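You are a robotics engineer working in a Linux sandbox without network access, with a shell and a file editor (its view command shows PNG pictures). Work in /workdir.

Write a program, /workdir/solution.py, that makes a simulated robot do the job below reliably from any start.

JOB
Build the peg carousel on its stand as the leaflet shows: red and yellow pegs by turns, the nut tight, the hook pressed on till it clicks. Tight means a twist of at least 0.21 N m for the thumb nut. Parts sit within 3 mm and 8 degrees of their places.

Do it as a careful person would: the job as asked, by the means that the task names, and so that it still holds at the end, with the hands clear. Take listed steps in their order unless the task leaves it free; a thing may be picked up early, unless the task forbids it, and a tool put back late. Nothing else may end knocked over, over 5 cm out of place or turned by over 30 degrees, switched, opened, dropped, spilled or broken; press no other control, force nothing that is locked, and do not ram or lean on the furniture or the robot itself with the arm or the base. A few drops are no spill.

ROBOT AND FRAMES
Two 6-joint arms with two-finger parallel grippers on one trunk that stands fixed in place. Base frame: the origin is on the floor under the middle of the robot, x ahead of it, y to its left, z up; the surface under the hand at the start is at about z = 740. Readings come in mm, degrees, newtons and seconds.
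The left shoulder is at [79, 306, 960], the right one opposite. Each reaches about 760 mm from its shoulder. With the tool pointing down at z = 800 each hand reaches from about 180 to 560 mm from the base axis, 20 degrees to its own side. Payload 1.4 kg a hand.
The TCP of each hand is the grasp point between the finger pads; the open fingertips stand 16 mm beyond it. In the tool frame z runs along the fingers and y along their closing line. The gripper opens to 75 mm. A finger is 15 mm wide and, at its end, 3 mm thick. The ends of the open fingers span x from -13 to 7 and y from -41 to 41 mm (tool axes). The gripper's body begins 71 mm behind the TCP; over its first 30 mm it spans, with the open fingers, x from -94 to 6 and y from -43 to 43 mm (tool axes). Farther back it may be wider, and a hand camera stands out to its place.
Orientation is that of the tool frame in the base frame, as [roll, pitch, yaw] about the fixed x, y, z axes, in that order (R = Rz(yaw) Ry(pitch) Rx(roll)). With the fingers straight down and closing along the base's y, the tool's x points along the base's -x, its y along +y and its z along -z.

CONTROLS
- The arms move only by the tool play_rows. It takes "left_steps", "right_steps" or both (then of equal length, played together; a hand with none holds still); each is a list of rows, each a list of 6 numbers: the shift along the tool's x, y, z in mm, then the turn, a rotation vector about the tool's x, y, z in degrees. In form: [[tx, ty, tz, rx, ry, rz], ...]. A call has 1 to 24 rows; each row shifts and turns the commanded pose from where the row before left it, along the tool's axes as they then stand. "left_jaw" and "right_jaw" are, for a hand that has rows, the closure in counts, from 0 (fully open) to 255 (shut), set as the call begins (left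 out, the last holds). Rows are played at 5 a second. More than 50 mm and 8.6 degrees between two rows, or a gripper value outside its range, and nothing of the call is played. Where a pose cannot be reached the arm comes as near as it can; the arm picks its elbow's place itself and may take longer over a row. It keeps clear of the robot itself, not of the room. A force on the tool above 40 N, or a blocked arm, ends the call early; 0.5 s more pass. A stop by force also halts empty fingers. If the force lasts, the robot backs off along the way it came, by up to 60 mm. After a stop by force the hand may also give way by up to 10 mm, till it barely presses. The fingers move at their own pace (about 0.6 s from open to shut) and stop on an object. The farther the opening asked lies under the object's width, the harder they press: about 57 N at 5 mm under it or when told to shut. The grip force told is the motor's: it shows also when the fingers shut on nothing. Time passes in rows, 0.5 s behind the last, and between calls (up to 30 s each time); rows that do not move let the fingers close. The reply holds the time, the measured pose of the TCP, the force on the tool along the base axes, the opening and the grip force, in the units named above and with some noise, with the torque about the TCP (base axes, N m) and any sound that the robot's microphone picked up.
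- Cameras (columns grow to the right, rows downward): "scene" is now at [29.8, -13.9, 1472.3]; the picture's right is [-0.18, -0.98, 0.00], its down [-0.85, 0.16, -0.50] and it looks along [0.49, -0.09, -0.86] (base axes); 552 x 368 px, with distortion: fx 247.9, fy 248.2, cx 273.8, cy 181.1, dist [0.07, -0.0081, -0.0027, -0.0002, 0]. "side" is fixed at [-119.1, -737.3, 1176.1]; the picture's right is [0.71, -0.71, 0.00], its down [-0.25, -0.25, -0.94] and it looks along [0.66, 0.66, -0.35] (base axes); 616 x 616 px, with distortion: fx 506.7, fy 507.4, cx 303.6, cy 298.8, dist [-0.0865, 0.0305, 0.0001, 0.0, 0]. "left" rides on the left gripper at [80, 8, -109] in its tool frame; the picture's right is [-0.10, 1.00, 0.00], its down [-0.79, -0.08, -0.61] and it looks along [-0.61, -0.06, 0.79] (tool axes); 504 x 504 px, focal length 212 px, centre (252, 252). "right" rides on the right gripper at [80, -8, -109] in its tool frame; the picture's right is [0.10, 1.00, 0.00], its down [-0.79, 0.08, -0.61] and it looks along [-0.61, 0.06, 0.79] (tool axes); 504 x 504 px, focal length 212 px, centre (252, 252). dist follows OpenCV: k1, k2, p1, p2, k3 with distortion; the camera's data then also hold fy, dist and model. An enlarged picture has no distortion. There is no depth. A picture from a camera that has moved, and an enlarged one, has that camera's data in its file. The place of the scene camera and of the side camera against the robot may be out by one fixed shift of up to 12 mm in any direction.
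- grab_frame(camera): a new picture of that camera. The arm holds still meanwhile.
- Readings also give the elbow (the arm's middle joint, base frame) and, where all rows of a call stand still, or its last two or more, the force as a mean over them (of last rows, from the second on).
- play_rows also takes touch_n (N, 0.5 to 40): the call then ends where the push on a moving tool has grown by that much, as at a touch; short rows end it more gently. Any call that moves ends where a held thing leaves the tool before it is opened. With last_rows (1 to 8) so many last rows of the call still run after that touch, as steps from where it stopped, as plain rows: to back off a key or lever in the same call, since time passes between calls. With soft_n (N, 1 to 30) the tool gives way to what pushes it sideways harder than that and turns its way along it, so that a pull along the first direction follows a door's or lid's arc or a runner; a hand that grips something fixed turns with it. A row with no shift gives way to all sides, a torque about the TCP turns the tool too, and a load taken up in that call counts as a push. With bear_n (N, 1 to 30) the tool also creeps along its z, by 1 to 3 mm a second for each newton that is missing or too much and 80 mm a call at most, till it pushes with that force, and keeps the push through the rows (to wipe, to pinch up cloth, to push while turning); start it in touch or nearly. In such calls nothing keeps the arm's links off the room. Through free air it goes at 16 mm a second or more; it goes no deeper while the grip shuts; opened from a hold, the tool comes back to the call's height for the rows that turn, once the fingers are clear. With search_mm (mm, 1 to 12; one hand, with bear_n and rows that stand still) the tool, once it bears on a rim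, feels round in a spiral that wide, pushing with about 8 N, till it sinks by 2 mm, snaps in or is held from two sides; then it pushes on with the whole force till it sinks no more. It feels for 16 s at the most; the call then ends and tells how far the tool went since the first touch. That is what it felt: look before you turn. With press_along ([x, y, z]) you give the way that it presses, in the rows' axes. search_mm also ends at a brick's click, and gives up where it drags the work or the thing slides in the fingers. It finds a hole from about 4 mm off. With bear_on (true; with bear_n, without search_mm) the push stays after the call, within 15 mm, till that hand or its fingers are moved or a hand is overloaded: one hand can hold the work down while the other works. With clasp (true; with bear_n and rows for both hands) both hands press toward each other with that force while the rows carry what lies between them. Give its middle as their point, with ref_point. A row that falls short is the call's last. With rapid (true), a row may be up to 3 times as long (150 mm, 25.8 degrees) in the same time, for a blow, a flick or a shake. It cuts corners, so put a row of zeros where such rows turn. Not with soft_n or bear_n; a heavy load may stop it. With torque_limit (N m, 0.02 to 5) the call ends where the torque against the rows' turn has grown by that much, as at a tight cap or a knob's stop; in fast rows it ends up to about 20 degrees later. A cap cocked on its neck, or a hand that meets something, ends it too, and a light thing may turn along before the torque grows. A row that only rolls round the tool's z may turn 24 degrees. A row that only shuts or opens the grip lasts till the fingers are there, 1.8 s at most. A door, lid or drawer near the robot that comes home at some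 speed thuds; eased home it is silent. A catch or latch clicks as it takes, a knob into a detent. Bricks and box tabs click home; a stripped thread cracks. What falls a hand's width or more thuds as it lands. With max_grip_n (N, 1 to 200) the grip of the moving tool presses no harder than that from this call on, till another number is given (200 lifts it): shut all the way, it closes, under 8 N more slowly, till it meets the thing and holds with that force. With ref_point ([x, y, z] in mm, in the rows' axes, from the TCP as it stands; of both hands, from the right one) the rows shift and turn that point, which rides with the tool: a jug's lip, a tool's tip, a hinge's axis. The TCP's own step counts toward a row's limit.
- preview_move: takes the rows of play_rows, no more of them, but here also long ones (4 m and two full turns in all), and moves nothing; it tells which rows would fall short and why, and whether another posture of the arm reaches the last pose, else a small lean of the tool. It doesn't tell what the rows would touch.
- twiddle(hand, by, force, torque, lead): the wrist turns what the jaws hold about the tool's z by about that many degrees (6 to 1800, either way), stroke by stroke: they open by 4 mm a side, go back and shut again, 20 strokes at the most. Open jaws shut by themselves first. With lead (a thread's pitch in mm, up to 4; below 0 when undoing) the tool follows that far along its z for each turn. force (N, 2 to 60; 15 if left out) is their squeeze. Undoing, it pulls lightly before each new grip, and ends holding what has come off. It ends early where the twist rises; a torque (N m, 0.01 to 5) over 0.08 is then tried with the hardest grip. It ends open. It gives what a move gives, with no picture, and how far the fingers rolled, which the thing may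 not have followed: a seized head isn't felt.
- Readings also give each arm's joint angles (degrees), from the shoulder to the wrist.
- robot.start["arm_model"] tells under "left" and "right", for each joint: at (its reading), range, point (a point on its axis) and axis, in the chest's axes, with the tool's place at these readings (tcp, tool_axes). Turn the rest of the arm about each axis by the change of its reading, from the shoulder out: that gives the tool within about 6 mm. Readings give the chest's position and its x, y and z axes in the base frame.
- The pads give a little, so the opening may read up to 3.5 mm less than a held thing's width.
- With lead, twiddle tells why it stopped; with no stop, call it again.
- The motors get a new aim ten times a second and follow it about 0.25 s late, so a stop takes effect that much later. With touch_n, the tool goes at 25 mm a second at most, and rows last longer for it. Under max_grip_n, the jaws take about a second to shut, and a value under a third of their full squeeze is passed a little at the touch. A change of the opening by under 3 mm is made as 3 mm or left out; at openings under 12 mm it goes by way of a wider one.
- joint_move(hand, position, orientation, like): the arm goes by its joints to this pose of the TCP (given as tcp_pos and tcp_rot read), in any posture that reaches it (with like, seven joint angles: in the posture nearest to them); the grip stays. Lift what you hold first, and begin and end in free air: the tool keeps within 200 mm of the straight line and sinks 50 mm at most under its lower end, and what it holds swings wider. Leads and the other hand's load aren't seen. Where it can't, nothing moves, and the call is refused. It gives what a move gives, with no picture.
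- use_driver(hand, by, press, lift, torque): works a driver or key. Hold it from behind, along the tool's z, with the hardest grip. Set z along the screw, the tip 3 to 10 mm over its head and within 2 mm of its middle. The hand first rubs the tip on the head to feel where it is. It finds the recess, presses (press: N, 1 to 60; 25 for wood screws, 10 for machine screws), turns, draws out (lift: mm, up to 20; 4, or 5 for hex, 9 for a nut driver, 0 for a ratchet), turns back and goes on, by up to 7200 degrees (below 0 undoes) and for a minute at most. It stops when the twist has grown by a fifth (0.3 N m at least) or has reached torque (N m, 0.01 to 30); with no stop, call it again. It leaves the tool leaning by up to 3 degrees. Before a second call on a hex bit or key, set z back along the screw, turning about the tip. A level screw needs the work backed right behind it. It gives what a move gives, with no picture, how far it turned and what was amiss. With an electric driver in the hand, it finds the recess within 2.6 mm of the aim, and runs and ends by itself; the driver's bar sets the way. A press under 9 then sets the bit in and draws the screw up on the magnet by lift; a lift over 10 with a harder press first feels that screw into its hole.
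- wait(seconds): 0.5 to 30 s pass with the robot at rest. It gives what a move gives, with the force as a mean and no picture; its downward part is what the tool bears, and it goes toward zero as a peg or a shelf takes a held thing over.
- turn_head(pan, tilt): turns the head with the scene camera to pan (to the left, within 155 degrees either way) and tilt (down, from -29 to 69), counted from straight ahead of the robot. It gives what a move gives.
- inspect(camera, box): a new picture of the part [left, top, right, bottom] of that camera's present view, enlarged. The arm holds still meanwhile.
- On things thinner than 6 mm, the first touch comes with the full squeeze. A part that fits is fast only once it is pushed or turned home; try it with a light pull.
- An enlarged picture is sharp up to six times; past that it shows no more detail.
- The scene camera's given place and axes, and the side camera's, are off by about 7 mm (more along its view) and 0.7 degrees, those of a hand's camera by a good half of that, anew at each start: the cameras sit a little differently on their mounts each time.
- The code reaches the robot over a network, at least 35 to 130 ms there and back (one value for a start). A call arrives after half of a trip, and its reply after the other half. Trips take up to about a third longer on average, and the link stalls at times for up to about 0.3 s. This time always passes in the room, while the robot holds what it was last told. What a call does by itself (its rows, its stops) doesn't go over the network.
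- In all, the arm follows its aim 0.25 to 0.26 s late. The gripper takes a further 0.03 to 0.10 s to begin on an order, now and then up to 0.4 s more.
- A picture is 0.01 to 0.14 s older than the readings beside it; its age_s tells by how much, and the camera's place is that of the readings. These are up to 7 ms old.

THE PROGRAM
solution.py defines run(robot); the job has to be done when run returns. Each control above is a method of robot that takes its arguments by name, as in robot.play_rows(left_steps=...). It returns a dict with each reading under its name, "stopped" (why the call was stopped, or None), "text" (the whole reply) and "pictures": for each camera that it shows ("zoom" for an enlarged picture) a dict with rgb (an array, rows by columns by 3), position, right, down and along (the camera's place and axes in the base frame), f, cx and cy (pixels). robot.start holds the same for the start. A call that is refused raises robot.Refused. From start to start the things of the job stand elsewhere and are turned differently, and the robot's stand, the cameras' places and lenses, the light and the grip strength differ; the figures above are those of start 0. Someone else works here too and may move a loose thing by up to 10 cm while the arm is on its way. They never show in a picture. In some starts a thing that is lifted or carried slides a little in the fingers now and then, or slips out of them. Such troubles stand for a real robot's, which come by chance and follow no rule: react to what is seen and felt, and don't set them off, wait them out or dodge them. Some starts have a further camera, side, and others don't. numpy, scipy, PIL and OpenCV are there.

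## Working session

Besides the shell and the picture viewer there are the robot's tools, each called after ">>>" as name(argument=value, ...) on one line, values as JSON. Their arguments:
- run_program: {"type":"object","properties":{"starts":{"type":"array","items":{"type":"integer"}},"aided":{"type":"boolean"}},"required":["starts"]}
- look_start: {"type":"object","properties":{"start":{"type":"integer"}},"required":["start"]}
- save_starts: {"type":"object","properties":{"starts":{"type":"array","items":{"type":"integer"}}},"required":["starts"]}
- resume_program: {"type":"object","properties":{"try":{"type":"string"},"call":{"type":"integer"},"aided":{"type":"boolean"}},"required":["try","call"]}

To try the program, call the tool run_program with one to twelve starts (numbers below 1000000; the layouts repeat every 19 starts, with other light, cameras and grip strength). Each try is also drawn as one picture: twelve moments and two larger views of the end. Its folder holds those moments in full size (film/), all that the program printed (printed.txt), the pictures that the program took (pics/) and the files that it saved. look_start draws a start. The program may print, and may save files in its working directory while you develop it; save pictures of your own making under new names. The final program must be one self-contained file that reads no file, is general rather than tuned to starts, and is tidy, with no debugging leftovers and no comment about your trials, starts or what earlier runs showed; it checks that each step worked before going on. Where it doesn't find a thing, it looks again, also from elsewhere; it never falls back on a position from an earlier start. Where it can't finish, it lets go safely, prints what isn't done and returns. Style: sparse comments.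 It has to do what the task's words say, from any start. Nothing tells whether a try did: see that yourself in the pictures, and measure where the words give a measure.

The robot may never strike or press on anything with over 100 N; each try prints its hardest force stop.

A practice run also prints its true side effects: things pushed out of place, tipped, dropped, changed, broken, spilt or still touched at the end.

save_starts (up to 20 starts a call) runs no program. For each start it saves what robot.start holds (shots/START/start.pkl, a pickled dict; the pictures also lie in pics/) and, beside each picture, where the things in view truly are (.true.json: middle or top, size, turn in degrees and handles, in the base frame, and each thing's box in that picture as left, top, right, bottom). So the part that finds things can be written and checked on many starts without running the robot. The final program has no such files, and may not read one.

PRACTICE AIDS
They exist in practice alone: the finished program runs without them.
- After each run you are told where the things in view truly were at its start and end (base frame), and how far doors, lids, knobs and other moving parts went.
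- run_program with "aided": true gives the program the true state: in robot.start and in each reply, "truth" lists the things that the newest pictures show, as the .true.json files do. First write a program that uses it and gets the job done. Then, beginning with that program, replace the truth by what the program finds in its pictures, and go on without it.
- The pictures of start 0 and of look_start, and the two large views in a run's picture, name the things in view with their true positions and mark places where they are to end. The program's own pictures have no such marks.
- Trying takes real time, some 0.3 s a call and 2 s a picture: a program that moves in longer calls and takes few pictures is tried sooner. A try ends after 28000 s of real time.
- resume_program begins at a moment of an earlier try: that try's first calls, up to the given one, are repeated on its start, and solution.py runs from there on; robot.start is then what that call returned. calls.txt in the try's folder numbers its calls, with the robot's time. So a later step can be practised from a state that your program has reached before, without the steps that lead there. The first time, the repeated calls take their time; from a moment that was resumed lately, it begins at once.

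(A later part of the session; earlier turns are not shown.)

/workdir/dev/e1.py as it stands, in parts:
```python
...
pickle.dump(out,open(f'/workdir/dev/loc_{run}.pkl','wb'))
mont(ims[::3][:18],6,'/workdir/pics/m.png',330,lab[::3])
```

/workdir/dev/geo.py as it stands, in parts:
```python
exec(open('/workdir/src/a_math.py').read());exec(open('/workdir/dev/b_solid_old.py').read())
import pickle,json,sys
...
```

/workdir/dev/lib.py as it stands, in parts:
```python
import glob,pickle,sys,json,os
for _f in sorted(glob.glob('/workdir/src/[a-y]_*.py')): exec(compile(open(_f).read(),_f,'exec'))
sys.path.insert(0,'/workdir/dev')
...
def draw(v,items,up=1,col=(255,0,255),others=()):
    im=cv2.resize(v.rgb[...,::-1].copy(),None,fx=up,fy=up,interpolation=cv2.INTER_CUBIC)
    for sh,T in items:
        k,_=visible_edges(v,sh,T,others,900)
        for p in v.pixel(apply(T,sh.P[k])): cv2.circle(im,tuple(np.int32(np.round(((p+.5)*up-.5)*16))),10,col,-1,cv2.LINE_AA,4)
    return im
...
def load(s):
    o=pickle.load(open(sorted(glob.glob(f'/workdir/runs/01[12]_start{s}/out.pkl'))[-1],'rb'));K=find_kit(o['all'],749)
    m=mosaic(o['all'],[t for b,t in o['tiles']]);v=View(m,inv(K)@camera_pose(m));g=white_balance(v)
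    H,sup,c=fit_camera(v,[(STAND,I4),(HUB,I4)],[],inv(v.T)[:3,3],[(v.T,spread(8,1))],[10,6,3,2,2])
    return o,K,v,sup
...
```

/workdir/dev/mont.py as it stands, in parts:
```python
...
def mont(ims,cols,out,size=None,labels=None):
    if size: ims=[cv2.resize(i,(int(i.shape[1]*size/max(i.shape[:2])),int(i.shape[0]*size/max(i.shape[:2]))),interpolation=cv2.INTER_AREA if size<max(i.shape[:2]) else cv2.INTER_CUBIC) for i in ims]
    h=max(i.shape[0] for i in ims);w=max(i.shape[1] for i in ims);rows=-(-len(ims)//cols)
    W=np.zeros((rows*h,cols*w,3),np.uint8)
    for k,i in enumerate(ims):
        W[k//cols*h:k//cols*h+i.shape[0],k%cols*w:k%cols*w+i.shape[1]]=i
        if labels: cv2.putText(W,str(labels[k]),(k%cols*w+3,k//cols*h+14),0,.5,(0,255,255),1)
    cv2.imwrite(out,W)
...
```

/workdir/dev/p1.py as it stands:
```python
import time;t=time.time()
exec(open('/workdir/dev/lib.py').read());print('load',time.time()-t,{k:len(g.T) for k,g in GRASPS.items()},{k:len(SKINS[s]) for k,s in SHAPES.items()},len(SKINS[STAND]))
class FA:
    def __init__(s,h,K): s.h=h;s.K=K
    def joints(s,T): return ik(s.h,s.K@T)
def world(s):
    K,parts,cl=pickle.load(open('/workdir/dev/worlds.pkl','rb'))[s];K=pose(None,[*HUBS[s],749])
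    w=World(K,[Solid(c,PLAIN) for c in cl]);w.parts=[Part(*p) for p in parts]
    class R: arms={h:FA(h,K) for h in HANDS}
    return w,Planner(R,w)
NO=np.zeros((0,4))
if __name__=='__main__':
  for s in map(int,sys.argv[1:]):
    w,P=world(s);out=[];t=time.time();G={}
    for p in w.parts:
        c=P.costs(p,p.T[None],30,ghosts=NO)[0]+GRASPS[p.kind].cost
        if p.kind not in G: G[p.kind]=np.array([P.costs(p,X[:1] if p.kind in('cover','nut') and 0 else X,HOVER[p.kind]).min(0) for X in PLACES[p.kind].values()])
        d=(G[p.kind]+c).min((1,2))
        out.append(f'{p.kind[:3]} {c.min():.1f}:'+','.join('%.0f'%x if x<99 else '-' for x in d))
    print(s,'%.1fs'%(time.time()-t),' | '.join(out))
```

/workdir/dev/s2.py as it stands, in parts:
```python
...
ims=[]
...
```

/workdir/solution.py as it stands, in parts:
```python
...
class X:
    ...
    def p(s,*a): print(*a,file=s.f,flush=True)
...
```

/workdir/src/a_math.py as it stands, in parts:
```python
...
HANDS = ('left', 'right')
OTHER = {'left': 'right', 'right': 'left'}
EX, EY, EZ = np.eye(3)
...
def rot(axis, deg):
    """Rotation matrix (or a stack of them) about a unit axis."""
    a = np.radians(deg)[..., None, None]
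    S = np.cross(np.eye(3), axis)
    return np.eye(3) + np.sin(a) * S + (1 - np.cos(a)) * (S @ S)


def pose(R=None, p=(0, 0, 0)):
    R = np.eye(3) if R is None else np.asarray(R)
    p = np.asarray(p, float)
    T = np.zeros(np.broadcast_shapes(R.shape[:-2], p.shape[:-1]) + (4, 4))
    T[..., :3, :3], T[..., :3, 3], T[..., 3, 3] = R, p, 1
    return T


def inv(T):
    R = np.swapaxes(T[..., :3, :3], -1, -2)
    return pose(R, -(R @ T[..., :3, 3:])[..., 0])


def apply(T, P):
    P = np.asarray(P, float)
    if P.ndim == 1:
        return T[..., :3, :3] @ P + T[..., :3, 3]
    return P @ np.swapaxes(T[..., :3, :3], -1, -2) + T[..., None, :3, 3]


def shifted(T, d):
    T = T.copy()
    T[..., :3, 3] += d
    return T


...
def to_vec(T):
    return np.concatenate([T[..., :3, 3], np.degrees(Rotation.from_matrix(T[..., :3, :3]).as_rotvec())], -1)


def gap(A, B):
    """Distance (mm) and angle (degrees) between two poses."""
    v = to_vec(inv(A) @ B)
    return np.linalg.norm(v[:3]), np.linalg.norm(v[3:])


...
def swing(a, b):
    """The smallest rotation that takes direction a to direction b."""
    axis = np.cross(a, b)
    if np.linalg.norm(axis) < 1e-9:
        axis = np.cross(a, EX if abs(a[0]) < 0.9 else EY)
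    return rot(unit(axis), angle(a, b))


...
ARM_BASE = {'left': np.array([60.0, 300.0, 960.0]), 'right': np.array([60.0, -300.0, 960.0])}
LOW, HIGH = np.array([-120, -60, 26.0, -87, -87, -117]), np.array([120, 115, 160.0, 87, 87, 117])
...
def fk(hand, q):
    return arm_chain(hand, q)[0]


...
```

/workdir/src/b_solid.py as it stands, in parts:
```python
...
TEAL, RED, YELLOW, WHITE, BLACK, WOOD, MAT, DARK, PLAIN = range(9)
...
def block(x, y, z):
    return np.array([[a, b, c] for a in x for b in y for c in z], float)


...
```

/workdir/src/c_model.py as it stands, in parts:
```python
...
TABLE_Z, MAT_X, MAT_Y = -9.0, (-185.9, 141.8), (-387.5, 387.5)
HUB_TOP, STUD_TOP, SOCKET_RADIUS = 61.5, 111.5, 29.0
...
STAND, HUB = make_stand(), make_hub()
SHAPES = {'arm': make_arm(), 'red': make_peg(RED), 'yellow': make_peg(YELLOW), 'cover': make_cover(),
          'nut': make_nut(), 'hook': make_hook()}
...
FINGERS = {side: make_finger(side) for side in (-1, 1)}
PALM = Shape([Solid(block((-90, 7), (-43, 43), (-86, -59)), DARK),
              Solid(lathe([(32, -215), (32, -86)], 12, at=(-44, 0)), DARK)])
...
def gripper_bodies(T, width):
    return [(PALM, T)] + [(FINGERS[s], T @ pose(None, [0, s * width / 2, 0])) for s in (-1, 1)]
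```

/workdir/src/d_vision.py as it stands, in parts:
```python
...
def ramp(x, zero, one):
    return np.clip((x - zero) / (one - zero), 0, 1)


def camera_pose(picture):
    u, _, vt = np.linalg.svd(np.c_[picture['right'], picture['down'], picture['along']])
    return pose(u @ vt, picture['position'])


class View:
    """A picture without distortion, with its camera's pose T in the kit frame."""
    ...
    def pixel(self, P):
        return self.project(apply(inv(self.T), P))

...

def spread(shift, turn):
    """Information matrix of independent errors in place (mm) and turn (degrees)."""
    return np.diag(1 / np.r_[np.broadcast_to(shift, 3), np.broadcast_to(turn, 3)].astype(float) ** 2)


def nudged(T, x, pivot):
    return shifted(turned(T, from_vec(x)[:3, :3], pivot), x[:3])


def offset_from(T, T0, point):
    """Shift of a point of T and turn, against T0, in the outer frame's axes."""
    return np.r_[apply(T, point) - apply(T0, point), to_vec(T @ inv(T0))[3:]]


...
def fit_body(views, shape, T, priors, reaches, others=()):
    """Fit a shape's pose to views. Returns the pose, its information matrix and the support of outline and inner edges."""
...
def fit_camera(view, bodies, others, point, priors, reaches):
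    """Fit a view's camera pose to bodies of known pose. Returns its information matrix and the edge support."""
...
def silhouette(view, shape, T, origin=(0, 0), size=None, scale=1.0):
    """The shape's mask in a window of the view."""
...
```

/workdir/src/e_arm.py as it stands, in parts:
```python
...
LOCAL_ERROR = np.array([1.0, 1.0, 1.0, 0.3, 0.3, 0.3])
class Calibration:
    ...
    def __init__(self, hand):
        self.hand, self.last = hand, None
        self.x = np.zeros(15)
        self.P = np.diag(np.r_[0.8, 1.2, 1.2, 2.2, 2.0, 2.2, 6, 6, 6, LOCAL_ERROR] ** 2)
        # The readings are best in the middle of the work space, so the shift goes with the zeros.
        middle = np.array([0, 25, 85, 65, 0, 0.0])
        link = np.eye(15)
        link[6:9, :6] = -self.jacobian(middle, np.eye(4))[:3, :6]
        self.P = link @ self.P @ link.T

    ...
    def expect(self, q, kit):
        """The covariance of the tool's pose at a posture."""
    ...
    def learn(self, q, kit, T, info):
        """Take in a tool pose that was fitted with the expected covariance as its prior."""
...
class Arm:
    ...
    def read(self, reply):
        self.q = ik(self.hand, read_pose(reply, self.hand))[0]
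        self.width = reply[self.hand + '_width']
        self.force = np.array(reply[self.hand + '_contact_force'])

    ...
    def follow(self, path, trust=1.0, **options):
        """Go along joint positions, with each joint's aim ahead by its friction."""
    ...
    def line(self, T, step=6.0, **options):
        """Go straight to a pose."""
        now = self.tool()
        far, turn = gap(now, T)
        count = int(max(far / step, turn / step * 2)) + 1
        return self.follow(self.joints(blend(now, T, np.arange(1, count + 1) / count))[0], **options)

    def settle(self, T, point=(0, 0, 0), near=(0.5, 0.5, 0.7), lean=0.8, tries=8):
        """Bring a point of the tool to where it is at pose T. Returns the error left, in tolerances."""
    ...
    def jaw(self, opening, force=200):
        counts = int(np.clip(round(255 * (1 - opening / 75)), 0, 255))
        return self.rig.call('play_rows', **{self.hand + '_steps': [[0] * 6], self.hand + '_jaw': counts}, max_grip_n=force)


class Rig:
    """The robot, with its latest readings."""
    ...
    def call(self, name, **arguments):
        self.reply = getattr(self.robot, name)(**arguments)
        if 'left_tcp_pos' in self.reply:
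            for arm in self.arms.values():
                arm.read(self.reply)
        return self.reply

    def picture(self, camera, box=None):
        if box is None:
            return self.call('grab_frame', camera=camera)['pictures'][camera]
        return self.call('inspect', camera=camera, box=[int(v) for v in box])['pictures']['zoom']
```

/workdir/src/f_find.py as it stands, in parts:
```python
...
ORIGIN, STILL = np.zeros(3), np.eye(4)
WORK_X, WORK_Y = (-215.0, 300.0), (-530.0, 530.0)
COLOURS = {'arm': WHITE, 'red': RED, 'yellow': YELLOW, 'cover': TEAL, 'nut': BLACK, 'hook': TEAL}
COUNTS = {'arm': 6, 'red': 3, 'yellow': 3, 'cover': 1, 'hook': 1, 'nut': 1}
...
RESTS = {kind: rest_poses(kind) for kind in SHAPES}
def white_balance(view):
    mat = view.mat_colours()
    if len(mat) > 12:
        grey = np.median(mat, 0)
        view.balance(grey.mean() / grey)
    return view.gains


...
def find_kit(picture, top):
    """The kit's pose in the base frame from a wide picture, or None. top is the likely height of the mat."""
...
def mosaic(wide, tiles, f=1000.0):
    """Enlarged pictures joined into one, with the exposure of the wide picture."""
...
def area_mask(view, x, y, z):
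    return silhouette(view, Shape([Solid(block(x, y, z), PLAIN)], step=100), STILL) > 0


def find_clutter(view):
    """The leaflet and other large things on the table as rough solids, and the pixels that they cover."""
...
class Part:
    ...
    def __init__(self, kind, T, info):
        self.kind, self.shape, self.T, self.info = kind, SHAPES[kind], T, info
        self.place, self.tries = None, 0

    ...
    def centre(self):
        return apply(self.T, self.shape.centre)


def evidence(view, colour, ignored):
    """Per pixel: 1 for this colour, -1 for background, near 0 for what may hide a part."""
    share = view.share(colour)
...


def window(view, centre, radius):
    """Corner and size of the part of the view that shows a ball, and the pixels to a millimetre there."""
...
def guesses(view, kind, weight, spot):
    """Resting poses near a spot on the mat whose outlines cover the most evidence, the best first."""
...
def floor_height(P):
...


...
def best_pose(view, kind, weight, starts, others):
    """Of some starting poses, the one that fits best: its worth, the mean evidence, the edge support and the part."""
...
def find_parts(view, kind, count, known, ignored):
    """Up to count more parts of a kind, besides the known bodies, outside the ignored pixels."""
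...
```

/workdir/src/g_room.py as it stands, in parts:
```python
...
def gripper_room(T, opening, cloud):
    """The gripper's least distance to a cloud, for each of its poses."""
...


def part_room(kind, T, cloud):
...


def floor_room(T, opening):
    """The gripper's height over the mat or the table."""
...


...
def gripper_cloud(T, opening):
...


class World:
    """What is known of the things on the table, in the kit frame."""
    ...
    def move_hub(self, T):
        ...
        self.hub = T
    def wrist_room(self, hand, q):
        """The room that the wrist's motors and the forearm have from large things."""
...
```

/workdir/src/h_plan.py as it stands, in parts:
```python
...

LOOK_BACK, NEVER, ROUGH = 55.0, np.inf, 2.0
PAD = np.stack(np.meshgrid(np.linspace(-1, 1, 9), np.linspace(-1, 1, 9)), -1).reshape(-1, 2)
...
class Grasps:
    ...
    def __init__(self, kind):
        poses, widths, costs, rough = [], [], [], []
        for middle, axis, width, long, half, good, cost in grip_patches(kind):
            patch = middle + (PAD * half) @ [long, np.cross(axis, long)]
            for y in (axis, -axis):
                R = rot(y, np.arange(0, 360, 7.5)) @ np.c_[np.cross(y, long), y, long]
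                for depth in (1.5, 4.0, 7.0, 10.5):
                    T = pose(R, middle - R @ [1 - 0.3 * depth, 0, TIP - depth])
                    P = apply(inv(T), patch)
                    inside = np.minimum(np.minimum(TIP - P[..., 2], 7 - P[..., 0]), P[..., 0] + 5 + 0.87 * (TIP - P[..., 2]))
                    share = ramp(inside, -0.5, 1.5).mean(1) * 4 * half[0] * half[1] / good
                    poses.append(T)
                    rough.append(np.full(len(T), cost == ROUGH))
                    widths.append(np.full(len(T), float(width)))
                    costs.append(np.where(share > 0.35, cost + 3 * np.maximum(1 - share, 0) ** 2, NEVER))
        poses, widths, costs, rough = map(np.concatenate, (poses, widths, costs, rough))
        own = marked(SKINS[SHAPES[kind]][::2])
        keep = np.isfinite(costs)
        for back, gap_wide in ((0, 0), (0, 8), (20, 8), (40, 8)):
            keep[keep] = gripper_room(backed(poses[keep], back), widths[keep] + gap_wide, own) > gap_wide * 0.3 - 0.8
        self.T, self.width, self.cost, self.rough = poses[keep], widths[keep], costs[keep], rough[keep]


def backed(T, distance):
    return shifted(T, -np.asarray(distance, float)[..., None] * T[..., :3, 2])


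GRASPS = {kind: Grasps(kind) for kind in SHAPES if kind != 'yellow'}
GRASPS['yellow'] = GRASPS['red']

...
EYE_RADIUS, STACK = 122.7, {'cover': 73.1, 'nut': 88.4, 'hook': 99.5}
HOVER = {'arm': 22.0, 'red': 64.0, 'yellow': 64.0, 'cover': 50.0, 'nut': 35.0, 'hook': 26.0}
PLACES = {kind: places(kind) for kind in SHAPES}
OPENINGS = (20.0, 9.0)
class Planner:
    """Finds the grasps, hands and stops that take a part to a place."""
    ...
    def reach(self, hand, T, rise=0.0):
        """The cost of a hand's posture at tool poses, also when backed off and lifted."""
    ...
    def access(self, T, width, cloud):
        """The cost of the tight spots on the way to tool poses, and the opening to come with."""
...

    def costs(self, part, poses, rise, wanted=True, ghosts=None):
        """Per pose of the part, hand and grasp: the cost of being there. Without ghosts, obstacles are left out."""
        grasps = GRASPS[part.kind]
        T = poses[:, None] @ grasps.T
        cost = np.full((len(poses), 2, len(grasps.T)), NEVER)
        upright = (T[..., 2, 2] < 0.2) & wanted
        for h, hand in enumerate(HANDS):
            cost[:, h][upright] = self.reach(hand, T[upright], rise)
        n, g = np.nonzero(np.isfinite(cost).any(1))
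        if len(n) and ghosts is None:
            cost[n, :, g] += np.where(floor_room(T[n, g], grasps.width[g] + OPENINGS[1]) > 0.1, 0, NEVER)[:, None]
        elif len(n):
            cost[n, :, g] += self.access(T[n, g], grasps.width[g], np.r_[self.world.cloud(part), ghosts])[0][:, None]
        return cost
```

```bash
cd /workdir; python3 - <<'E'
s=open('src/h_plan.py').read()
a=s.index("    def costs(self, part")
s=s[:a]+'''    def route(self, part, goals, holder=None, ghosts=NOTHING):
        """The first leg of the cheapest way from where a part lies or is held to one of some goal poses."""
        grasps = GRASPS[part.kind]
        cloud = self.world.cloud(part)
        if holder:
            grasps = grasps.with_grip(holder.grip, holder.width)
            start = np.full((2, len(grasps.T)), NEVER)
            start[HANDS.index(holder.hand), -1] = 0
        else:
            here = Stops(self, grasps, part.T[None], 30, np.r_[cloud, ghosts])
            start = here.checked(0) + grasps.cost + part.avoid
        if not np.isfinite(start).any():
            return Leg(NEVER)
        end = Stops(self, grasps, goals, HOVER[part.kind], cloud, ~grasps.rough)
        cost, n, h, g = end.best(start)
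        best = Leg(cost, h, g, goals[n], n)
        if cost > start.min() + HOP + 0.6:
            onward = end.cost.min(0) + grasps.cost
            spots = self.spots(part, cloud)
            middle = Stops(self, grasps, spots, 30, cloud, np.isfinite(start).any(0) | np.isfinite(onward).any(0))
            first = (middle.cost + start).min((1, 2))
            bound = first + HOP + np.minimum((middle.cost + onward).min((1, 2)), DETOUR + (middle.cost + grasps.cost).min((1, 2)))
            for s in np.argsort(bound)[:8]:
                if bound[s] < best.cost - 0.1:
                    there = middle.checked(s)
                    h, g = np.unravel_index((start + there).argmin(), there.shape)
                    cost = start[h, g] + there[h, g] + HOP + min(end.best(there + grasps.cost)[0], DETOUR + (there + grasps.cost).min())
                    if cost < best.cost:
                        best = Leg(cost, h, g, spots[s])
        if not holder and np.isfinite(best.cost):
            best.opening = here.opening[0, best.g]
        return best

    def spots(self, part, cloud, count=120):
        """Free places on the mat where a part may be put down."""
        rng = np.random.default_rng(part.tries)
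        rests = np.array([T for T, _ in RESTS[part.kind]])
        T = pose(rot(EZ, rng.uniform(0, 360, 1500)), np.c_[rng.uniform(-170, 110, 1500), rng.uniform(-370, 370, 1500), np.zeros(1500)])
        T = T @ rests[0]
        P = apply(T, block(*zip(part.shape.low, part.shape.high)))
        T = T[(floor_height(P + [-8, 0, 0]) == 0).all(1) & (floor_height(P) == 0).all(1) & (np.linalg.norm(P[..., :2], axis=2).min(1) > 105)]
        return T[part_room(part.kind, T, cloud) > 12][:count]


class Leg:
    """A hand, a grasp, and the pose that it takes the part to; goal is None for a stop on the way."""

    def __init__(self, cost, h=0, g=0, target=None, goal=None):
        self.cost, self.hand, self.g, self.target, self.goal, self.opening = cost, HANDS[h], g, target, goal, None


class Stops:
    """The cost of each hand and grasp at some poses of a part. Obstacles are looked at only when asked for."""

    def __init__(self, planner, grasps, poses, rise, cloud, wanted=True):
        self.planner, self.grasps, self.poses, self.cloud = planner, grasps, poses, cloud
        self.cost = np.full((len(poses), 2, len(grasps.T)), NEVER, np.float32)
        self.opening = np.zeros((len(poses), len(grasps.T)), np.float32)
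        n, g = np.nonzero((poses[:, 2, :3] @ grasps.T[:, :3, 2].T < 0.2) & wanted)
        T = poses[n] @ grasps.T[g]
        fine = floor_room(T, grasps.width[g] + OPENINGS[1]) > 0.1
        for h, hand in enumerate(HANDS):
            self.cost[n[fine], h, g[fine]] = planner.reach(hand, T[fine], rise)

    def check(self, n, g):
        n, g = np.unique(np.c_[n, g][self.opening[n, g] == 0], axis=0).T
        if len(n):
            cost, self.opening[n, g] = self.planner.access(self.poses[n] @ self.grasps.T[g], self.grasps.width[g], self.cloud)
            self.cost[n, :, g] += cost[:, None]

    def checked(self, n):
        g = np.flatnonzero(np.isfinite(self.cost[n]).any(0))
        self.check(np.full(len(g), n), g)
        return self.cost[n]

    def best(self, start):
        """The least total cost, with its pose, hand and grasp."""
        for _ in range(30):
            total = (self.cost + start).ravel()
            order = np.flatnonzero(np.isfinite(total))
            if not len(order):
                break
            order = order[np.argsort(total[order])]
            n, h, g = np.unravel_index(order, self.cost.shape)
            done = self.opening[n, g] > 0
            k = done.argmax()
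            if done[k] and total[order[k]] < total[order[0]] + 0.15:
                return total[order[k]], n[k], h[k], g[k]
            self.check(n[~done][:80], g[~done][:80])
        total = np.where(self.opening[:, None] > 0, self.cost + start, NEVER)
        return (total.min(), *np.unravel_index(total.argmin(), total.shape))
'''
s=s.replace("LOOK_BACK, NEVER, ROUGH = 55.0, np.inf, 2.0","LOOK_BACK, NOTHING = 55.0, np.zeros((0, 4))\nNEVER, ROUGH, HOP, DETOUR = np.inf, 2.0, 1.2, 5.0")
s=s.replace('''poses[keep], widths[keep], costs[keep], rough[keep]
''','''poses[keep], widths[keep], costs[keep], rough[keep]

    def with_grip(self, T, width):
        """These grasps and one more, as it has turned out."""
        more = copy.copy(self)
        more.T, more.width, more.cost = np.r_[self.T, [T]], np.r_[self.width, width], np.r_[self.cost, 9.0]
        more.rough = np.r_[self.rough, np.abs(T[:3, 1]).max() < 0.995 and abs(T[2, 1]) > 0.1]
        return more
''')
open('src/h_plan.py','w').write(s)
s=open('src/a_math.py').read().replace("import time\n","import copy\nimport time\n");open('src/a_math.py','w').write(s)
s=open('src/f_find.py').read().replace("self.place, self.tries = None, 0","self.place, self.tries, self.avoid = None, 0, 0.0");open('src/f_find.py','w').write(s)
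s=open('src/d_vision.py').read()
s=s.replace('''def spread(shift, turn):
    """Information matrix of independent errors in place (mm) and turn (degrees)."""
    return np.diag(1 / np.r_[np.broadcast_to(shift, 3), np.broadcast_to(turn, 3)].astype(float) ** 2)
''','''def spread(shift, turn, axes=np.eye(3)):
    """Information matrix of independent errors in place (mm) and turn (degrees) along some axes."""
    R = np.kron(np.eye(2), axes[:3, :3])
    return R @ np.diag(1 / np.r_[np.broadcast_to(shift, 3), np.broadcast_to(turn, 3)].astype(float) ** 2) @ R.T
''')
open('src/d_vision.py','w').write(s)
s=open('src/e_arm.py').read()
s=s.replace("np.r_[0.8, 1.2, 1.2, 2.2, 2.0, 2.2, 6, 6, 6, LOCAL_ERROR]","np.r_[1.0, 1.2, 1.2, 2.2, 2.0, 2.2, 12, 12, 9, LOCAL_ERROR]")
open('src/e_arm.py','w').write(s)
E
cat > src/i_see.py <<'E'


# ---------------------------------------------------------------- looking and moving

PARK = {hand: np.array([side * 95, -10, 105, 80, 0, 0.0]) for hand, side in zip(HANDS, (1, -1))}
LIFTS = [np.zeros(6)] + [a * np.array(v) for a in (5, 10, 16, 24, 34) for v in ((0, -1, 0, 0.6, 0, 0), (0, -1.9, 1.5, 0.4, 0, 0))]
DOWN = np.diag([-1.0, 1, -1])


class Trouble(Exception):
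    """A step didn't work out."""


def ease(s):
    s = np.clip(s, 0, 1)
    return s * s * (3 - 2 * s)


class Worker:
    """Surveys the table, looks with the hands and moves them about."""

    def __init__(self, robot):
        self.rig = Rig(robot)
        self.arms = self.rig.arms
        self.world = self.planner = self.scene = None
        self.rng = np.random.default_rng(1)

    def begin(self):
        for hand, arm in self.arms.items():
            arm.follow(np.linspace(arm.q, PARK[hand], 17)[1:])
        for pan, tilt in ((0, 57), (20, 52), (-20, 52), (0, 45), (0, 65)):
            self.rig.call('turn_head', pan=pan, tilt=tilt)
            height, width = self.rig.robot.start['pictures']['scene']['rgb'].shape[:2]
            self.frame = np.array([width, height])
            wide = self.rig.picture('scene', [0, 0, width, height])
            kit = find_kit(wide, 749.0)
            if kit is not None:
                break
        else:
            raise Trouble('the stand was not found')
        self.rig.kit = kit
        self.scene = View(wide, inv(kit) @ camera_pose(wide))
        white_balance(self.scene)
        self.survey()
        for arm in self.arms.values():
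            self.calibrate(arm)

    def scene_view(self):
        """An enlarged picture of the whole work area from the head."""
        wide = self.rig.picture('scene', [0, 0, *self.frame])
        uv = View(wide, self.scene.T).pixel(block(WORK_X, WORK_Y, (TABLE_Z, 80)))
        low, high, tile = np.maximum(uv.min(0), 0), np.minimum(uv.max(0), self.frame), np.array([120, 80])
        counts = np.ceil((high - low - tile) / (tile - 15)).astype(int) + 1
        corners = [np.linspace(a, b, n).astype(int) for a, b, n in zip(low, high - tile, counts)]
        tiles = [self.rig.picture('scene', [x, y, x + tile[0], y + tile[1]]) for x in corners[0] for y in corners[1]]
        view = View(mosaic(wide, tiles), self.scene.T, self.scene.gains)
        white_balance(view)
        others = self.world.bodies()[2:] if self.world else []
        fit_camera(view, [(STAND, STILL)], others, inv(view.T)[:3, 3], [(view.T, spread(8, 1))], [10, 6, 3, 2, 2])
        self.scene = view
        return view

    def survey(self):
        """Park the hands, check what is built and find all loose parts."""
        for arm in self.arms.values():
            self.park(arm)
        view = self.scene_view()
        clutter, hidden = find_clutter(view)
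        if self.world is None:
            self.world = World(self.rig.kit, clutter)
            self.planner = Planner(self.rig, self.world)
        world, before = self.world, self.world.parts
        world.parts = [p for p in before if p.place]
        self.fit_hub([view], [8, 4, 2])
        world.parts = [p for p in world.parts if self.sits([view], p)]
        hidden |= ~area_mask(view, WORK_X, WORK_Y, (TABLE_Z, 40))
        for kind, count in COUNTS.items():
            found = find_parts(view, kind, count - sum(p.kind == kind for p in world.parts), world.bodies(), hidden)
            for part in found:
                part.tries = max([p.tries for p in before if p.kind == kind and not p.place] + [0])
            world.parts += found
        note('survey', [(p.kind, p.centre.round().tolist()) for p in world.parts if not p.place], view=view, bodies=world.bodies())  #DBG

    def sits(self, views, part):
        """Whether a part that was put in its place is seen there."""
        px = window(views[0], part.centre, 1)[2]
        T, _, support = fit_body(views, part.shape, part.T, [(part.T, spread(1.5, 3))],
                                 np.clip(np.array([4, 2]) * px, 2.5, 16), self.world.bodies(part))
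        off = offset_from(T, part.T, part.shape.centre)
        note('sits', part.place, off, support)  #DBG
        return support[0] > 0.35 and np.linalg.norm(off[:3]) < 4.5

    def fit_hub(self, views, reaches):
        world = self.world
        others = [b for b in world.bodies() if b[0] is not HUB]
        T, _, support = fit_body(views, HUB, world.hub, [(STILL, spread([1.5, 1.5, 0.05], [0.05, 0.05, 4]))], reaches, others)
        if support[0] > 0.4:
            world.move_hub(T)
        note('hub', to_vec(T), support)  #DBG

    # ---- hand cameras

    def hand_view(self, arm, box=None):
        bodies = gripper_bodies(STILL, arm.width)
        return View(self.rig.picture(arm.hand, box), arm.tool() @ arm.mount, arm.gains,
                    [(shape, inv(arm.mount) @ T) for shape, T in bodies])

    def zoom(self, arm, wide, points, least=110):
        """An enlarged picture of some points that a wide one shows."""
        uv = np.clip(wide.pixel(points), 0, wide.w)
        size = int(np.clip(np.ptp(uv, axis=0).max() + 16, least, wide.w))
        corner = np.clip((uv.min(0) + uv.max(0) - size) / 2, 0, wide.w - size).astype(int)
        return self.hand_view(arm, [*corner, *(corner + size)])

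    def look(self, arm):
        """A wide picture from a hand. The stand in it tells where the hand truly is."""
        kit, world = self.rig.kit, self.world
        covariance = arm.cal.expect(arm.q, kit)
        view = self.hand_view(arm)
        arm.gains = white_balance(view)
        expected, sigma = view.T, np.sqrt(np.diag(covariance))
        doubt = view.f * (np.linalg.norm(sigma[:3]) / 200 + np.radians(np.linalg.norm(sigma[3:])))
        reaches = [r for r in (22, 14, 9) if r < 2 * doubt] + [6, 4, 2.5]
        blind = view.blind
        view.blind = blind + ([(arm.held.shape, inv(arm.grip @ arm.mount))] if arm.held else [])
        best = (0.0, None, None)
        for attempt in range(14 if doubt > 6 else 3):
            jolt = self.rng.multivariate_normal(np.zeros(6), covariance) * min(attempt, 1 + 0.05 * attempt)
            view.T = nudged(expected, jolt, arm.tool()[:3, 3])
            info, support, count = fit_camera(view, world.bodies()[:2], world.bodies()[2:], inv(arm.mount)[:3, 3],
                                              [(expected, np.linalg.inv(covariance))], reaches if attempt == 0 else [16, 10, 6, 4, 2.5])
            if count > 40 and support > best[0]:
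                best = (support, view.T, info)
            if best[0] > 0.68:
                break
        view.located = best[0] > 0.5
        if view.located:
            arm.cal.learn(arm.q, kit, best[1] @ inv(arm.mount), best[2])
        view.T, view.blind = arm.tool() @ arm.mount, blind
        note('look', arm.hand, 'sup %.2f n %d tries %d doubt %.0f' % (best[0], count, attempt, doubt), offset_from(view.T, expected, inv(arm.mount)[:3, 3]), view=view, bodies=world.bodies())  #DBG
        return view

    def fit_mount(self, arm):
        """Find the camera's place on the hand from the fingers in its picture."""
        view = self.hand_view(arm, [162, 162, 342, 342])
        view.T, view.blind = arm.mount, []
        view.maps[DARK] = ramp(view.image.mean(2), *(np.percentile(view.image.mean(2), [60, 8]) @ [[0.7, 0.3], [0.3, 0.7]])).astype(np.float32)
        fingers = gripper_bodies(STILL, arm.width)[1:]
        _, support, _ = fit_camera(view, fingers, [], ORIGIN, [(arm.mount, spread([2.5, 2.5, 5], 0.3, arm.mount))], [32, 24, 14, 8, 4, 3])
        note('mount', arm.hand, to_vec(inv(arm.mount) @ view.T), '%.2f' % support, view=view, bodies=fingers)  #DBG
        if support > 0.7:
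            arm.mount = view.T
        return support > 0.7

    def outlook(self, arm, spot, distance, tilt, roll=0.0):
        """The joints at which a hand's camera looks at a spot, or None."""
        way = spot - apply(inv(self.rig.kit), ARM_BASE[arm.hand])
        R = rot(EZ, np.degrees(np.arctan2(way[1], way[0]))) @ rot(EY, -tilt) @ DOWN @ rot(EZ, roll)
        q, margin = arm.joints(pose(R, spot - R @ arm.mount[:3, 2] * distance))
        return q if margin > 3 and self.room(arm, q[None])[0] > 14 else None

    def calibrate(self, arm):
        side = 1 if arm.hand == 'left' else -1
        if arm.width < 74:
            arm.jaw(75)
        for x, y, tilt in ((-70, 510, -5), (-120, 500, -15), (20, 520, 0), (-70, 560, 10), (190, 250, 5)):
            q = self.outlook(arm, np.array([x, side * y, TABLE_Z]), 190, tilt)
            if q is not None:
                self.travel(arm, q)
                if self.fit_mount(arm):
                    break
        located = 0
        for y, distance, tilt, roll in ((40, 230, 5, 0), (130, 190, 25, 60), (130, 190, 10, -60), (0, 170, 30, 0), (200, 200, 0, 0), (0, 260, 15, 0)):
            q = self.outlook(arm, np.array([-30, side * y, 40]), distance, tilt, roll)
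            if q is not None and located < 3:
                self.travel(arm, q)
                located += self.look(arm).located
        if not located:
            raise Trouble(f'the {arm.hand} camera does not find the stand')
        self.park(arm)

    # ---- free motion

    def room(self, arm, path):
        """The room that a hand and its load have at joint positions."""
        T, cloud, other = arm.tool(path), self.world.cloud(), self.arms[OTHER[arm.hand]]
        cloud = np.r_[cloud, gripper_cloud(other.tool(), other.width)]
        room = [gripper_room(T, arm.width, cloud), floor_room(T, arm.width), self.world.wrist_room(arm.hand, path)]
        if arm.held:
            X = T @ inv(arm.grip)
            P = apply(X, arm.held.shape.corners)
            room += [part_room(arm.held.kind, X, cloud), (P[..., 2] - floor_height(P)).min(1)]
        return np.min(room, 0)

    def way(self, arm, start, goal):
        """The joint path with the least lift that has room, and by how much it falls short of that."""
        s = np.linspace(0, 1, 160)[:, None]
        best = (NEVER, None)
        for lift in LIFTS:
            along = ease((s - 0.12) / 0.76) if lift.any() else s
            path = start + (goal - start) * along + lift * ease(np.minimum(s, 1 - s) / 0.3)
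            path = np.clip(path, np.minimum(LOW, np.minimum(start, goal)), np.maximum(HIGH, np.maximum(start, goal)))
            T = fk(arm.hand, path)
            step = to_vec(inv(T[:-1]) @ T[1:])
            length = np.r_[0, np.cumsum(np.maximum(np.linalg.norm(step[:, :3], axis=1), 5.5 * np.linalg.norm(step[:, 3:], axis=1)))]

            def at(distances):
                return np.array([np.interp(distances, length, joint) for joint in path.T]).T

            d = np.linspace(0, length[-1], int(length[-1] / 12) + 2)
            room = self.room(arm, at(d))
            short = (np.minimum(14, np.minimum(room[0] + 0.2 * d, room[-1] + 0.2 * d[::-1]) - 1.5) - room).max()
            if short < best[0]:
                count = int(length[-1] / 30) + 3
                u = np.arange(1, count + 1) / count
                best = (short, at(length[-1] * (0.45 * u + 0.55 * ease(u))))
            if short <= 0:
                break
        return best

    def travel(self, arm, goal):
        if np.abs(goal - arm.q).max() < 0.3:
            return
        short, path = self.way(arm, arm.q, goal)
        for middle in ((0.0, 95.0, 60.0), (-20.0, 110.0, 60.0), (10.0, 60.0, 70.0)) if short > 0 else ():
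            via = np.r_[(arm.q[0] + goal[0]) / 2, middle, 0, (arm.q[5] + goal[5]) / 2]
            first, second = self.way(arm, arm.q, via), self.way(arm, via, goal)
            if short > 0 and max(first[0], second[0]) < short and self.room(arm, via[None])[0] > 14:
                short, path = max(first[0], second[0]), np.r_[first[1], second[1]]
        note('travel', arm.hand, len(path), '%.1f' % short, goal.round())  #DBG
        if short > 9:
            raise Trouble('no free way')
        stopped = arm.follow(np.r_[path, path[-1:]])
        if stopped:
            raise Trouble(stopped)

    def park(self, arm):
        if np.abs(arm.q - PARK[arm.hand]).max() > 4:
            self.travel(arm, PARK[arm.hand])
E
cat > src/j_skill.py <<'E'


# ---------------------------------------------------------------- picking and placing

MATE = {'arm': (0, 0, -10.4), 'red': (0, 0, -50), 'yellow': (0, 0, -50), 'cover': (0, 0, 0), 'nut': (0, 0, 0), 'hook': (0, 0, 0)}
ENTRY = {'arm': 10.4, 'red': 50.2, 'yellow': 50.2, 'cover': STUD_TOP - STACK['cover'], 'nut': STUD_TOP - STACK['nut'],
         'hook': STUD_TOP - STACK['hook']}


class Handler(Worker):
    """Takes parts up and puts them down."""

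    def examine(self, arm, part):
        """Look closely at a loose part. Returns whether it was found."""
        wide = self.look(arm)
        box = part.centre + block(*[(-0.7, 0.7)] * 3) * (part.shape.radius * 0.8 + 18)
        view = self.zoom(arm, wide, np.r_[box, apply(part.T, part.shape.corners)])
        others = self.world.bodies(part)
        ignored = sum(silhouette(view, shape, M @ N) for shape, M, N in
                      [(shape, view.T, N) for shape, N in view.blind]
                      + [(shape, T, STILL) for shape, T in others if shape is not STAND and (shape.colour == COLOURS[part.kind]).any()]) > 0
        weight = evidence(view, COLOURS[part.kind], ignored)
        starts = [part.T] + guesses(view, part.kind, weight, part.centre)[:5]
        _, mean, support, found = best_pose(view, part.kind, weight, starts, others)
        note('examine', part.kind, 'mean %.2f sup %.2f' % (mean, support), offset_from(found.T, part.T, part.shape.centre), view=view, bodies=[found.body])  #DBG
        if mean < 0.2 or support < 0.5:
            return False
        part.T = nearest_twin(part.kind, found.T, part.T)
        return True

    def pick(self, part, leg):
        """Take a part up. Returns False if it lies otherwise than the plan had it."""
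        arm, grasps = self.arms[leg.hand], GRASPS[part.kind]
        grasp, width = grasps.T[leg.g], grasps.width[leg.g]
        self.park(self.arms[OTHER[leg.hand]])
        if abs(arm.width - leg.opening - 14) > 3 and arm.width < 74:
            arm.jaw(leg.opening + 14)
        self.travel(arm, arm.joints(backed(part.T @ grasp, LOOK_BACK))[0])
        planned = part.T
        if not self.examine(arm, part):
            raise Trouble(f'a {part.kind} is not where it was')
        T = part.T @ grasp
        T = shifted(T, EZ * np.clip(0.8 - floor_room(T[None], leg.opening)[0], 0, 2.5))
        far, turn = gap(planned @ grasp, T)
        cost, opening = self.planner.access(T[None], np.array([width]), self.world.cloud(part))
        if far > 8 or turn > 12 or not np.isfinite(cost[0]) or arm.joints(T)[1] < 0:
            note('replan', far, turn, cost)  #DBG
            return False
        arm.jaw(opening[0])
        arm.line(backed(T, 30), step=8)
        arm.line(T, step=5)
        left = arm.settle(T, near=(0.8, 0.8, 0.8), lean=1.2, tries=3)
        arm.jaw(0, GRIP_FORCE)
        note('grip', part.kind, 'width %.1f of %.1f' % (arm.width, width), 'left %.1f' % left, offset_from(arm.tool(), T, ORIGIN))  #DBG
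        if not width - 6 < arm.width < width + 6:
            arm.jaw(opening[0])
            arm.line(backed(arm.tool(), LOOK_BACK))
            raise Trouble(f'the fingers missed a {part.kind}')
        arm.grip = centred(inv(part.T) @ arm.tool(), grasp)
        arm.held, part.T = part, None
        arm.line(shifted(arm.tool(), EZ * 30), step=5)
        return True

    def see_held(self, arm, views):
        """Find how the part sits in the fingers."""
        part, tool = arm.held, arm.tool()
        if arm.width < 4:
            raise Trouble(f'a {part.kind} slipped out')
        T = tool @ inv(arm.grip)
        px = window(views[-1], tool[:3, 3], 1)[2]
        prior = [(T, spread([2.5, 1.0, 2.5], [1.5, 6, 1.5], tool))]
        found, _, support = fit_body(views, part.shape, T, prior, np.clip(np.array([6, 3, 1.5, 1]) * px, 2.5, 24))
        note('held', part.kind, support, to_vec(inv(tool) @ found @ arm.grip), view=views[-1], bodies=[(part.shape, found)])  #DBG
        arm.grip = inv(found) @ tool
        return support[0]

    def release(self, arm, T, place=None):
        part = arm.held
        arm.jaw(arm.width + 9)
        part.T, part.place, arm.held = T, place, None
        arm.line(backed(arm.tool(), LOOK_BACK - 10), step=7)

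    def put_down(self, arm, target):
        """Lay the held part on the mat."""
        self.travel(arm, arm.joints(shifted(target, EZ * 25) @ arm.grip)[0])
        self.see_held(arm, [self.look(arm)])
        arm.line(shifted(target, EZ * 0.5) @ arm.grip, step=4)
        self.release(arm, target)

    def insert(self, arm, place, seat):
        """Bring the held part over its place on the hub and lower it in. Returns how far it stays above."""
        part, world = arm.held, self.world
        kind = part.kind
        self.travel(arm, arm.joints(shifted(world.hub @ seat, EZ * HOVER[kind]) @ arm.grip)[0])
        for attempt in range(4):
            wide = self.look(arm)
            T = arm.tool() @ inv(arm.grip)
            near = self.zoom(arm, wide, np.r_[apply(T, MATE[kind]) + block(*[(-22, 22)] * 3), apply(world.hub, HUB.corners)])
            self.see_held(arm, [wide, near])
            for view in (wide, near):
                view.blind = view.blind + [(part.shape, inv(arm.grip @ arm.mount))]
            self.fit_hub([wide, near], [6, 4, 2.5])
            target = world.hub @ seat @ arm.grip
            point = apply(inv(arm.grip), MATE[kind])
            above = shifted(target, EZ * (ENTRY[kind] + 2.5))
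            arm.line(above, step=4)
            left = arm.settle(above, point, near=(0.3, 0.3, 0.8), lean=0.7)
            e0 = offset_from(arm.tool(), above, point)  #DBG
            arm.line(shifted(target, EZ * (ENTRY[kind] - 5)), step=1.5)
            e1 = offset_from(arm.tool(), target, point)
            note('enter', place, 'left %.1f' % left, e0, e1, arm.force)  #DBG
            if e1[2] < ENTRY[kind] - 2.5:
                arm.line(shifted(target, -EZ * 1.5), step=3)
                e2 = offset_from(arm.tool(), target, point)
                note('down', e2, arm.force)  #DBG
                return e2[2]
            arm.line(shifted(arm.tool(), EZ * 5), step=2)
        raise Trouble(f'a {kind} does not go in')


GRIP_FORCE = 40


def centred(grip, planned):
    """A grip as the closing fingers leave it: square to them and in their middle."""
    R = swing(grip[:3, 1], planned[:3, 1]) @ grip[:3, :3]
    return pose(R, grip[:3, 3] + planned[:3, 1] * (planned[:3, 1] @ (planned[:3, 3] - grip[:3, 3])))


def nearest_twin(kind, T, like):
    """Of the poses that look the same as T, the one nearest to another."""
    twins = {'arm': [0], 'hook': [0], 'red': [0, 180], 'yellow': [0, 180]}.get(kind, np.arange(360))
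    twins = T @ pose(rot(EZ, np.array(twins, float)))
    return twins[np.einsum('nij,ij->n', twins[:, :3, :3], like[:3, :3]).argmax()]
E
cat > dev/xp.py <<'E'


import pickle, traceback
np.set_printoptions(precision=2, suppress=True, linewidth=200)
_LOG = {'f': None, 'n': 0, 'rig': None}


def note(*a, view=None, bodies=()):
    if _LOG['f'] is None:
        _LOG['f'] = open('out.txt', 'w')
    tag = ''
    if view is not None:
        _LOG['n'] += 1
        tag = ' [v%03d]' % _LOG['n']
        im = np.clip(view.rgb, 0, 255).astype(np.uint8)[..., ::-1].copy()
        names = {id(s): k for k, s in dict(SHAPES, STAND=STAND, HUB=HUB, PALM=PALM, F1=FINGERS[1], F0=FINGERS[-1]).items()}
        pickle.dump(dict(jpg=cv2.imencode('.jpg', im, [1, 96])[1], f=view.f, c=view.c, T=view.T, gains=view.gains,
                         blind=[(names[id(s)], T) for s, T in view.blind], bodies=[(names[id(s)], T) for s, T in bodies]),
                    open('v%03d.pkl' % _LOG['n'], 'wb'))
    rig = _LOG['rig']
    print('%d %.0fs' % (rig.count, rig.reply.get('time_s', 0)) if rig else '', *a, tag, file=_LOG['f'], flush=True)


_call = Rig.call


def _counted(self, name, **k):
    _LOG['rig'] = self
    self.count = getattr(self, 'count', 0) + 1
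    r = _call(self, name, **k)
    if r.get('stopped') or 'sound' in r.get('text', '').lower():
        note('!!', name, r.get('stopped'), [l for l in r['text'].split('\n') if 'sound' in l.lower()])
    return r


Rig.call = _counted
E
cat > dev/exp7.py <<'E'


def run(robot):
    try:
        w = Handler(robot)
        w.begin()
        for step in range(9):
            arms = [p for p in w.world.parts if p.kind == 'arm' and not p.place]
            taken = [p.place for p in w.world.parts]
            names = [n for n in PLACES['arm'] if n not in taken]
            if not arms: break
            goals = np.array([w.world.hub @ PLACES['arm'][n][0] for n in names])
            t = time.process_time()
            legs = [(w.planner.route(p, goals), p) for p in arms[:3]]
            leg, part = min(legs, key=lambda l: l[0].cost)
            note('PLAN', part.centre.round(), leg.hand, '%.1f' % leg.cost, None if leg.goal is None else names[leg.goal], 'cpu %.1f' % (time.process_time() - t))
            if not np.isfinite(leg.cost): break
            if not w.pick(part, leg): continue
            arm = w.arms[leg.hand]
            if leg.goal is None:
                w.put_down(arm, leg.target)
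            else:
                seat = PLACES['arm'][names[leg.goal]][0]
                w.insert(arm, names[leg.goal], seat)
                w.release(arm, w.world.hub @ seat, names[leg.goal])
        w.survey()
    except Exception:
        note(traceback.format_exc())
E
cat >> dev/lib.py <<'E'
def note(*a,**k): pass
SH=dict(SHAPES,STAND=STAND,HUB=HUB,PALM=PALM,F1=FINGERS[1],F0=FINGERS[-1])
def rundir(s,n=None): return sorted(glob.glob(f'/workdir/runs/{"%03d"%n if n else "*"}_start{s}'))[-1]
def getview(d,n):
    o=pickle.load(open(f'{d}/v{n:03d}.pkl','rb'));rgb=cv2.imdecode(o['jpg'],1)[...,::-1].copy()
    v=View(dict(rgb=rgb,f=o['f'],cx=o['c'][0]+.5,cy=o['c'][1]+.5),o['T'],o['gains'],[(SH[k],T) for k,T in o['blind']])
    return v,[(SH[k],T) for k,T in o['bodies']]
E
cat > dev/v.py <<'E'
# v.py START[:RUN] cols size n n n ... (negative n: no overlay)
exec(open('/workdir/dev/lib.py').read().replace("'/workdir/src/[a-y]_*.py'","'/workdir/src/[a-f]_*.py'"))
a=sys.argv[1].split(':');d=rundir(a[0],int(a[1]) if len(a)>1 else None);ims=[]
for n in map(int,sys.argv[4:]):
    v,b=getview(d,abs(n));ims.append(draw(v,b if n>0 else [],2 if v.w<600 and int(sys.argv[3])>600 else 1))
mont(ims,int(sys.argv[2]),'/workdir/pics/m.png',int(sys.argv[3]),sys.argv[4:])
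E
sed -i "s/COUNTS = {.*/COUNTS = {'cover': 1, 'hook': 1, 'red': 3, 'yellow': 3, 'nut': 1, 'arm': 6}/" src/f_find.py
dev/mk.sh dev/exp7.py
```

```text
(no output)
```

>>> run_program(starts=[5], aided=true)

```text
start 5: the program ran to its end; ended at 90 s after 43 calls; force stops 0; side effects: none; picture: runs/013_start5/film.png
truly, at the start (base frame, mm): carousel arm middle [325.0, 466.0, 763.0], turned -90.0 degrees; carousel arm middle [371.0, 466.0, 763.0], turned -90.0 degrees; carousel arm middle [512.0, 512.0, 762.0], turned -87.0 degrees; carousel arm middle [525.0, 357.0, 755.0], turned 1.0 degrees; carousel arm middle [356.0, 358.0, 755.0], turned 23.0 degrees; carousel arm middle [609.0, 548.0, 750.0], turned -100.0 degrees; hub cover middle [621.0, -96.0, 755.0], turned 118.0 degrees; red hanging peg middle [397.0, 50.0, 781.0], turned -35.0 degrees; red hanging peg middle [444.0, -56.0, 781.0], turned -56.0 degrees; red hanging peg middle [379.0, -138.0, 781.0], turned 116.0 degrees; yellow hanging peg middle [356.0, 54.0, 781.0], turned 149.0 degrees; yellow hanging peg middle [280.0, -63.0, 781.0], turned 1.0 degrees; yellow hanging peg middle [288.0, -134.0, 781.0], turned 13.0 degrees; thumb nut middle [513.0, 28.0, 754.0], turned 73.0 degrees; swivel hook middle [499.0, 76.0, 756.0], turned -20.0 degrees; carousel hub middle [460.0, 200.0, 828.0], turned -90.0 degrees
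truly, at the end (base frame, mm): carousel arm middle [302.0, 488.0, 758.0], turned -93.0 degrees; carousel arm middle [371.0, 466.0, 763.0], turned -90.0 degrees; carousel arm middle [512.0, 512.0, 762.0], turned -87.0 degrees; carousel arm middle [525.0, 357.0, 755.0], turned 1.0 degrees; carousel arm middle [356.0, 358.0, 755.0], turned 23.0 degrees; carousel arm middle [609.0, 548.0, 750.0], turned -100.0 degrees; hub cover middle [621.0, -96.0, 755.0], turned 118.0 degrees; red hanging peg middle [397.0, 50.0, 781.0], turned -35.0 degrees; red hanging peg middle [444.0, -56.0, 781.0], turned -56.0 degrees; red hanging peg middle [379.0, -138.0, 781.0], turned 116.0 degrees; yellow hanging peg middle [356.0, 54.0, 781.0], turned 149.0 degrees; yellow hanging peg middle [280.0, -63.0, 781.0], turned 1.0 degrees; yellow hanging peg middle [288.0, -134.0, 781.0], turned 13.0 degrees; thumb nut middle [513.0, 28.0, 754.0], turned 73.0 degrees; swivel hook middle [499.0, 76.0, 756.0], turned -20.0 degrees; carousel hub middle [460.0, 200.0, 828.0], turned -90.0 degrees
```

```bash
cd /workdir; cut -c1-230 $(ls -d runs/*_start5 | tail -1)/out.txt | head -70
```

```text
13 0s hub [ 0.1   0.02  0.    0.   -0.    0.05] [0.95 1.23] 
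13 0s survey [('hook', [39.0, -123.0, 7.0]), ('red', [-81.0, -338.0, 32.0]), ('red', [-64.0, -150.0, 32.0]), ('red', [-16.0, -256.0, 32.0]), ('yellow', [-104.0, -146.0, 32.0]), ('yellow', [-172.0, -334.0, 32.0]), ('yellow', [-180.
13 0s travel left 15 -3.0 [56. 42. 74. 54.  0.  1.] 
15 0s mount left [ 2.86 -2.07 11.21  0.05  0.08 -0.27] 0.88  [v002]
15 0s travel left 17 -3.0 [ -4.  -4. 114.  64.   0.   3.] 
17 0s look left sup 0.88 n 626 tries 0 doubt 36 [10.67 11.59 -7.36 -0.75 -0.43  1.4 ]  [v003]
17 0s travel left 12 -80.0 [ 21. -14. 137.  33.   5.  74.] 
19 0s look left sup 0.80 n 475 tries 0 doubt 7 [ 0.29 -2.52 -1.1  -0.28  0.27 -0.46]  [v004]
19 0s travel left 25 -8.0 [ -8.   1. 116.  53.  -3. -73.] 
22 0s look left sup 0.88 n 649 tries 0 doubt 5 [ 0.69  2.78 -0.68  0.38  0.22  0.03]  [v005]
22 0s travel left 19 0.0 [ 95. -10. 105.  80.   0.   0.] 
23 45s travel right 20 0.0 [ -1.  12. 113.  60.   0.  -2.] 
25 0s mount right [-1.79  0.3   4.49  0.   -0.04  0.17] 0.93  [v006]
25 0s travel right 15 -80.0 [ 54.  19. 106.  30.   4.  68.] 
27 0s look right sup 0.81 n 522 tries 0 doubt 41 [11.62  7.07 -6.64 -0.47  0.67 -0.11]  [v007]
27 0s travel right 25 -3.0 [ 37.  39.  64.  66.  -1. -68.] 
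30 0s look right sup 0.71 n 538 tries 0 doubt 8 [ 3.22  2.99 -1.14  0.65 -0.21  0.2 ]  [v008]
30 0s travel right 13 -6.5 [53. 31. 97. 22.  0. -0.] 
32 0s look right sup 0.71 n 549 tries 0 doubt 6 [-0.01 -0.96 -2.2  -0.05  0.33 -0.03]  [v009]
32 0s travel right 35 0.0 [-95. -10. 105.  80.   0.   0.] 
34 73s PLAN [-136.  266.   15.] left 0.2 ('arm', 150) cpu 2.0 
34 73s travel left 14 -3.0 [ 40.  23. 113.  44.  -1. -50.] 
36 0s look left sup 0.82 n 222 tries 0 doubt 6 [-0.85  0.61 -1.51 -0.12  0.04  0.07]  [v010]
37 0s examine arm mean 0.91 sup 0.92 [ 1.41  0.21 -1.47  0.29  2.54 -0.12]  [v011]
41 86s grip arm width 0.0 of 12.0 left 0.9 [-1.54  0.59 -1.18 -0.11  0.26  0.31] 
43 90s Traceback (most recent call last):
  File "solution.py", line 1806, in run
    if not w.pick(part, leg): continue
           ~~~~~~^^^^^^^^^^^
  File "solution.py", line 1676, in pick
    raise Trouble(f'the fingers missed a {part.kind}')
<run_path>.Trouble: the fingers missed a arm
 
```

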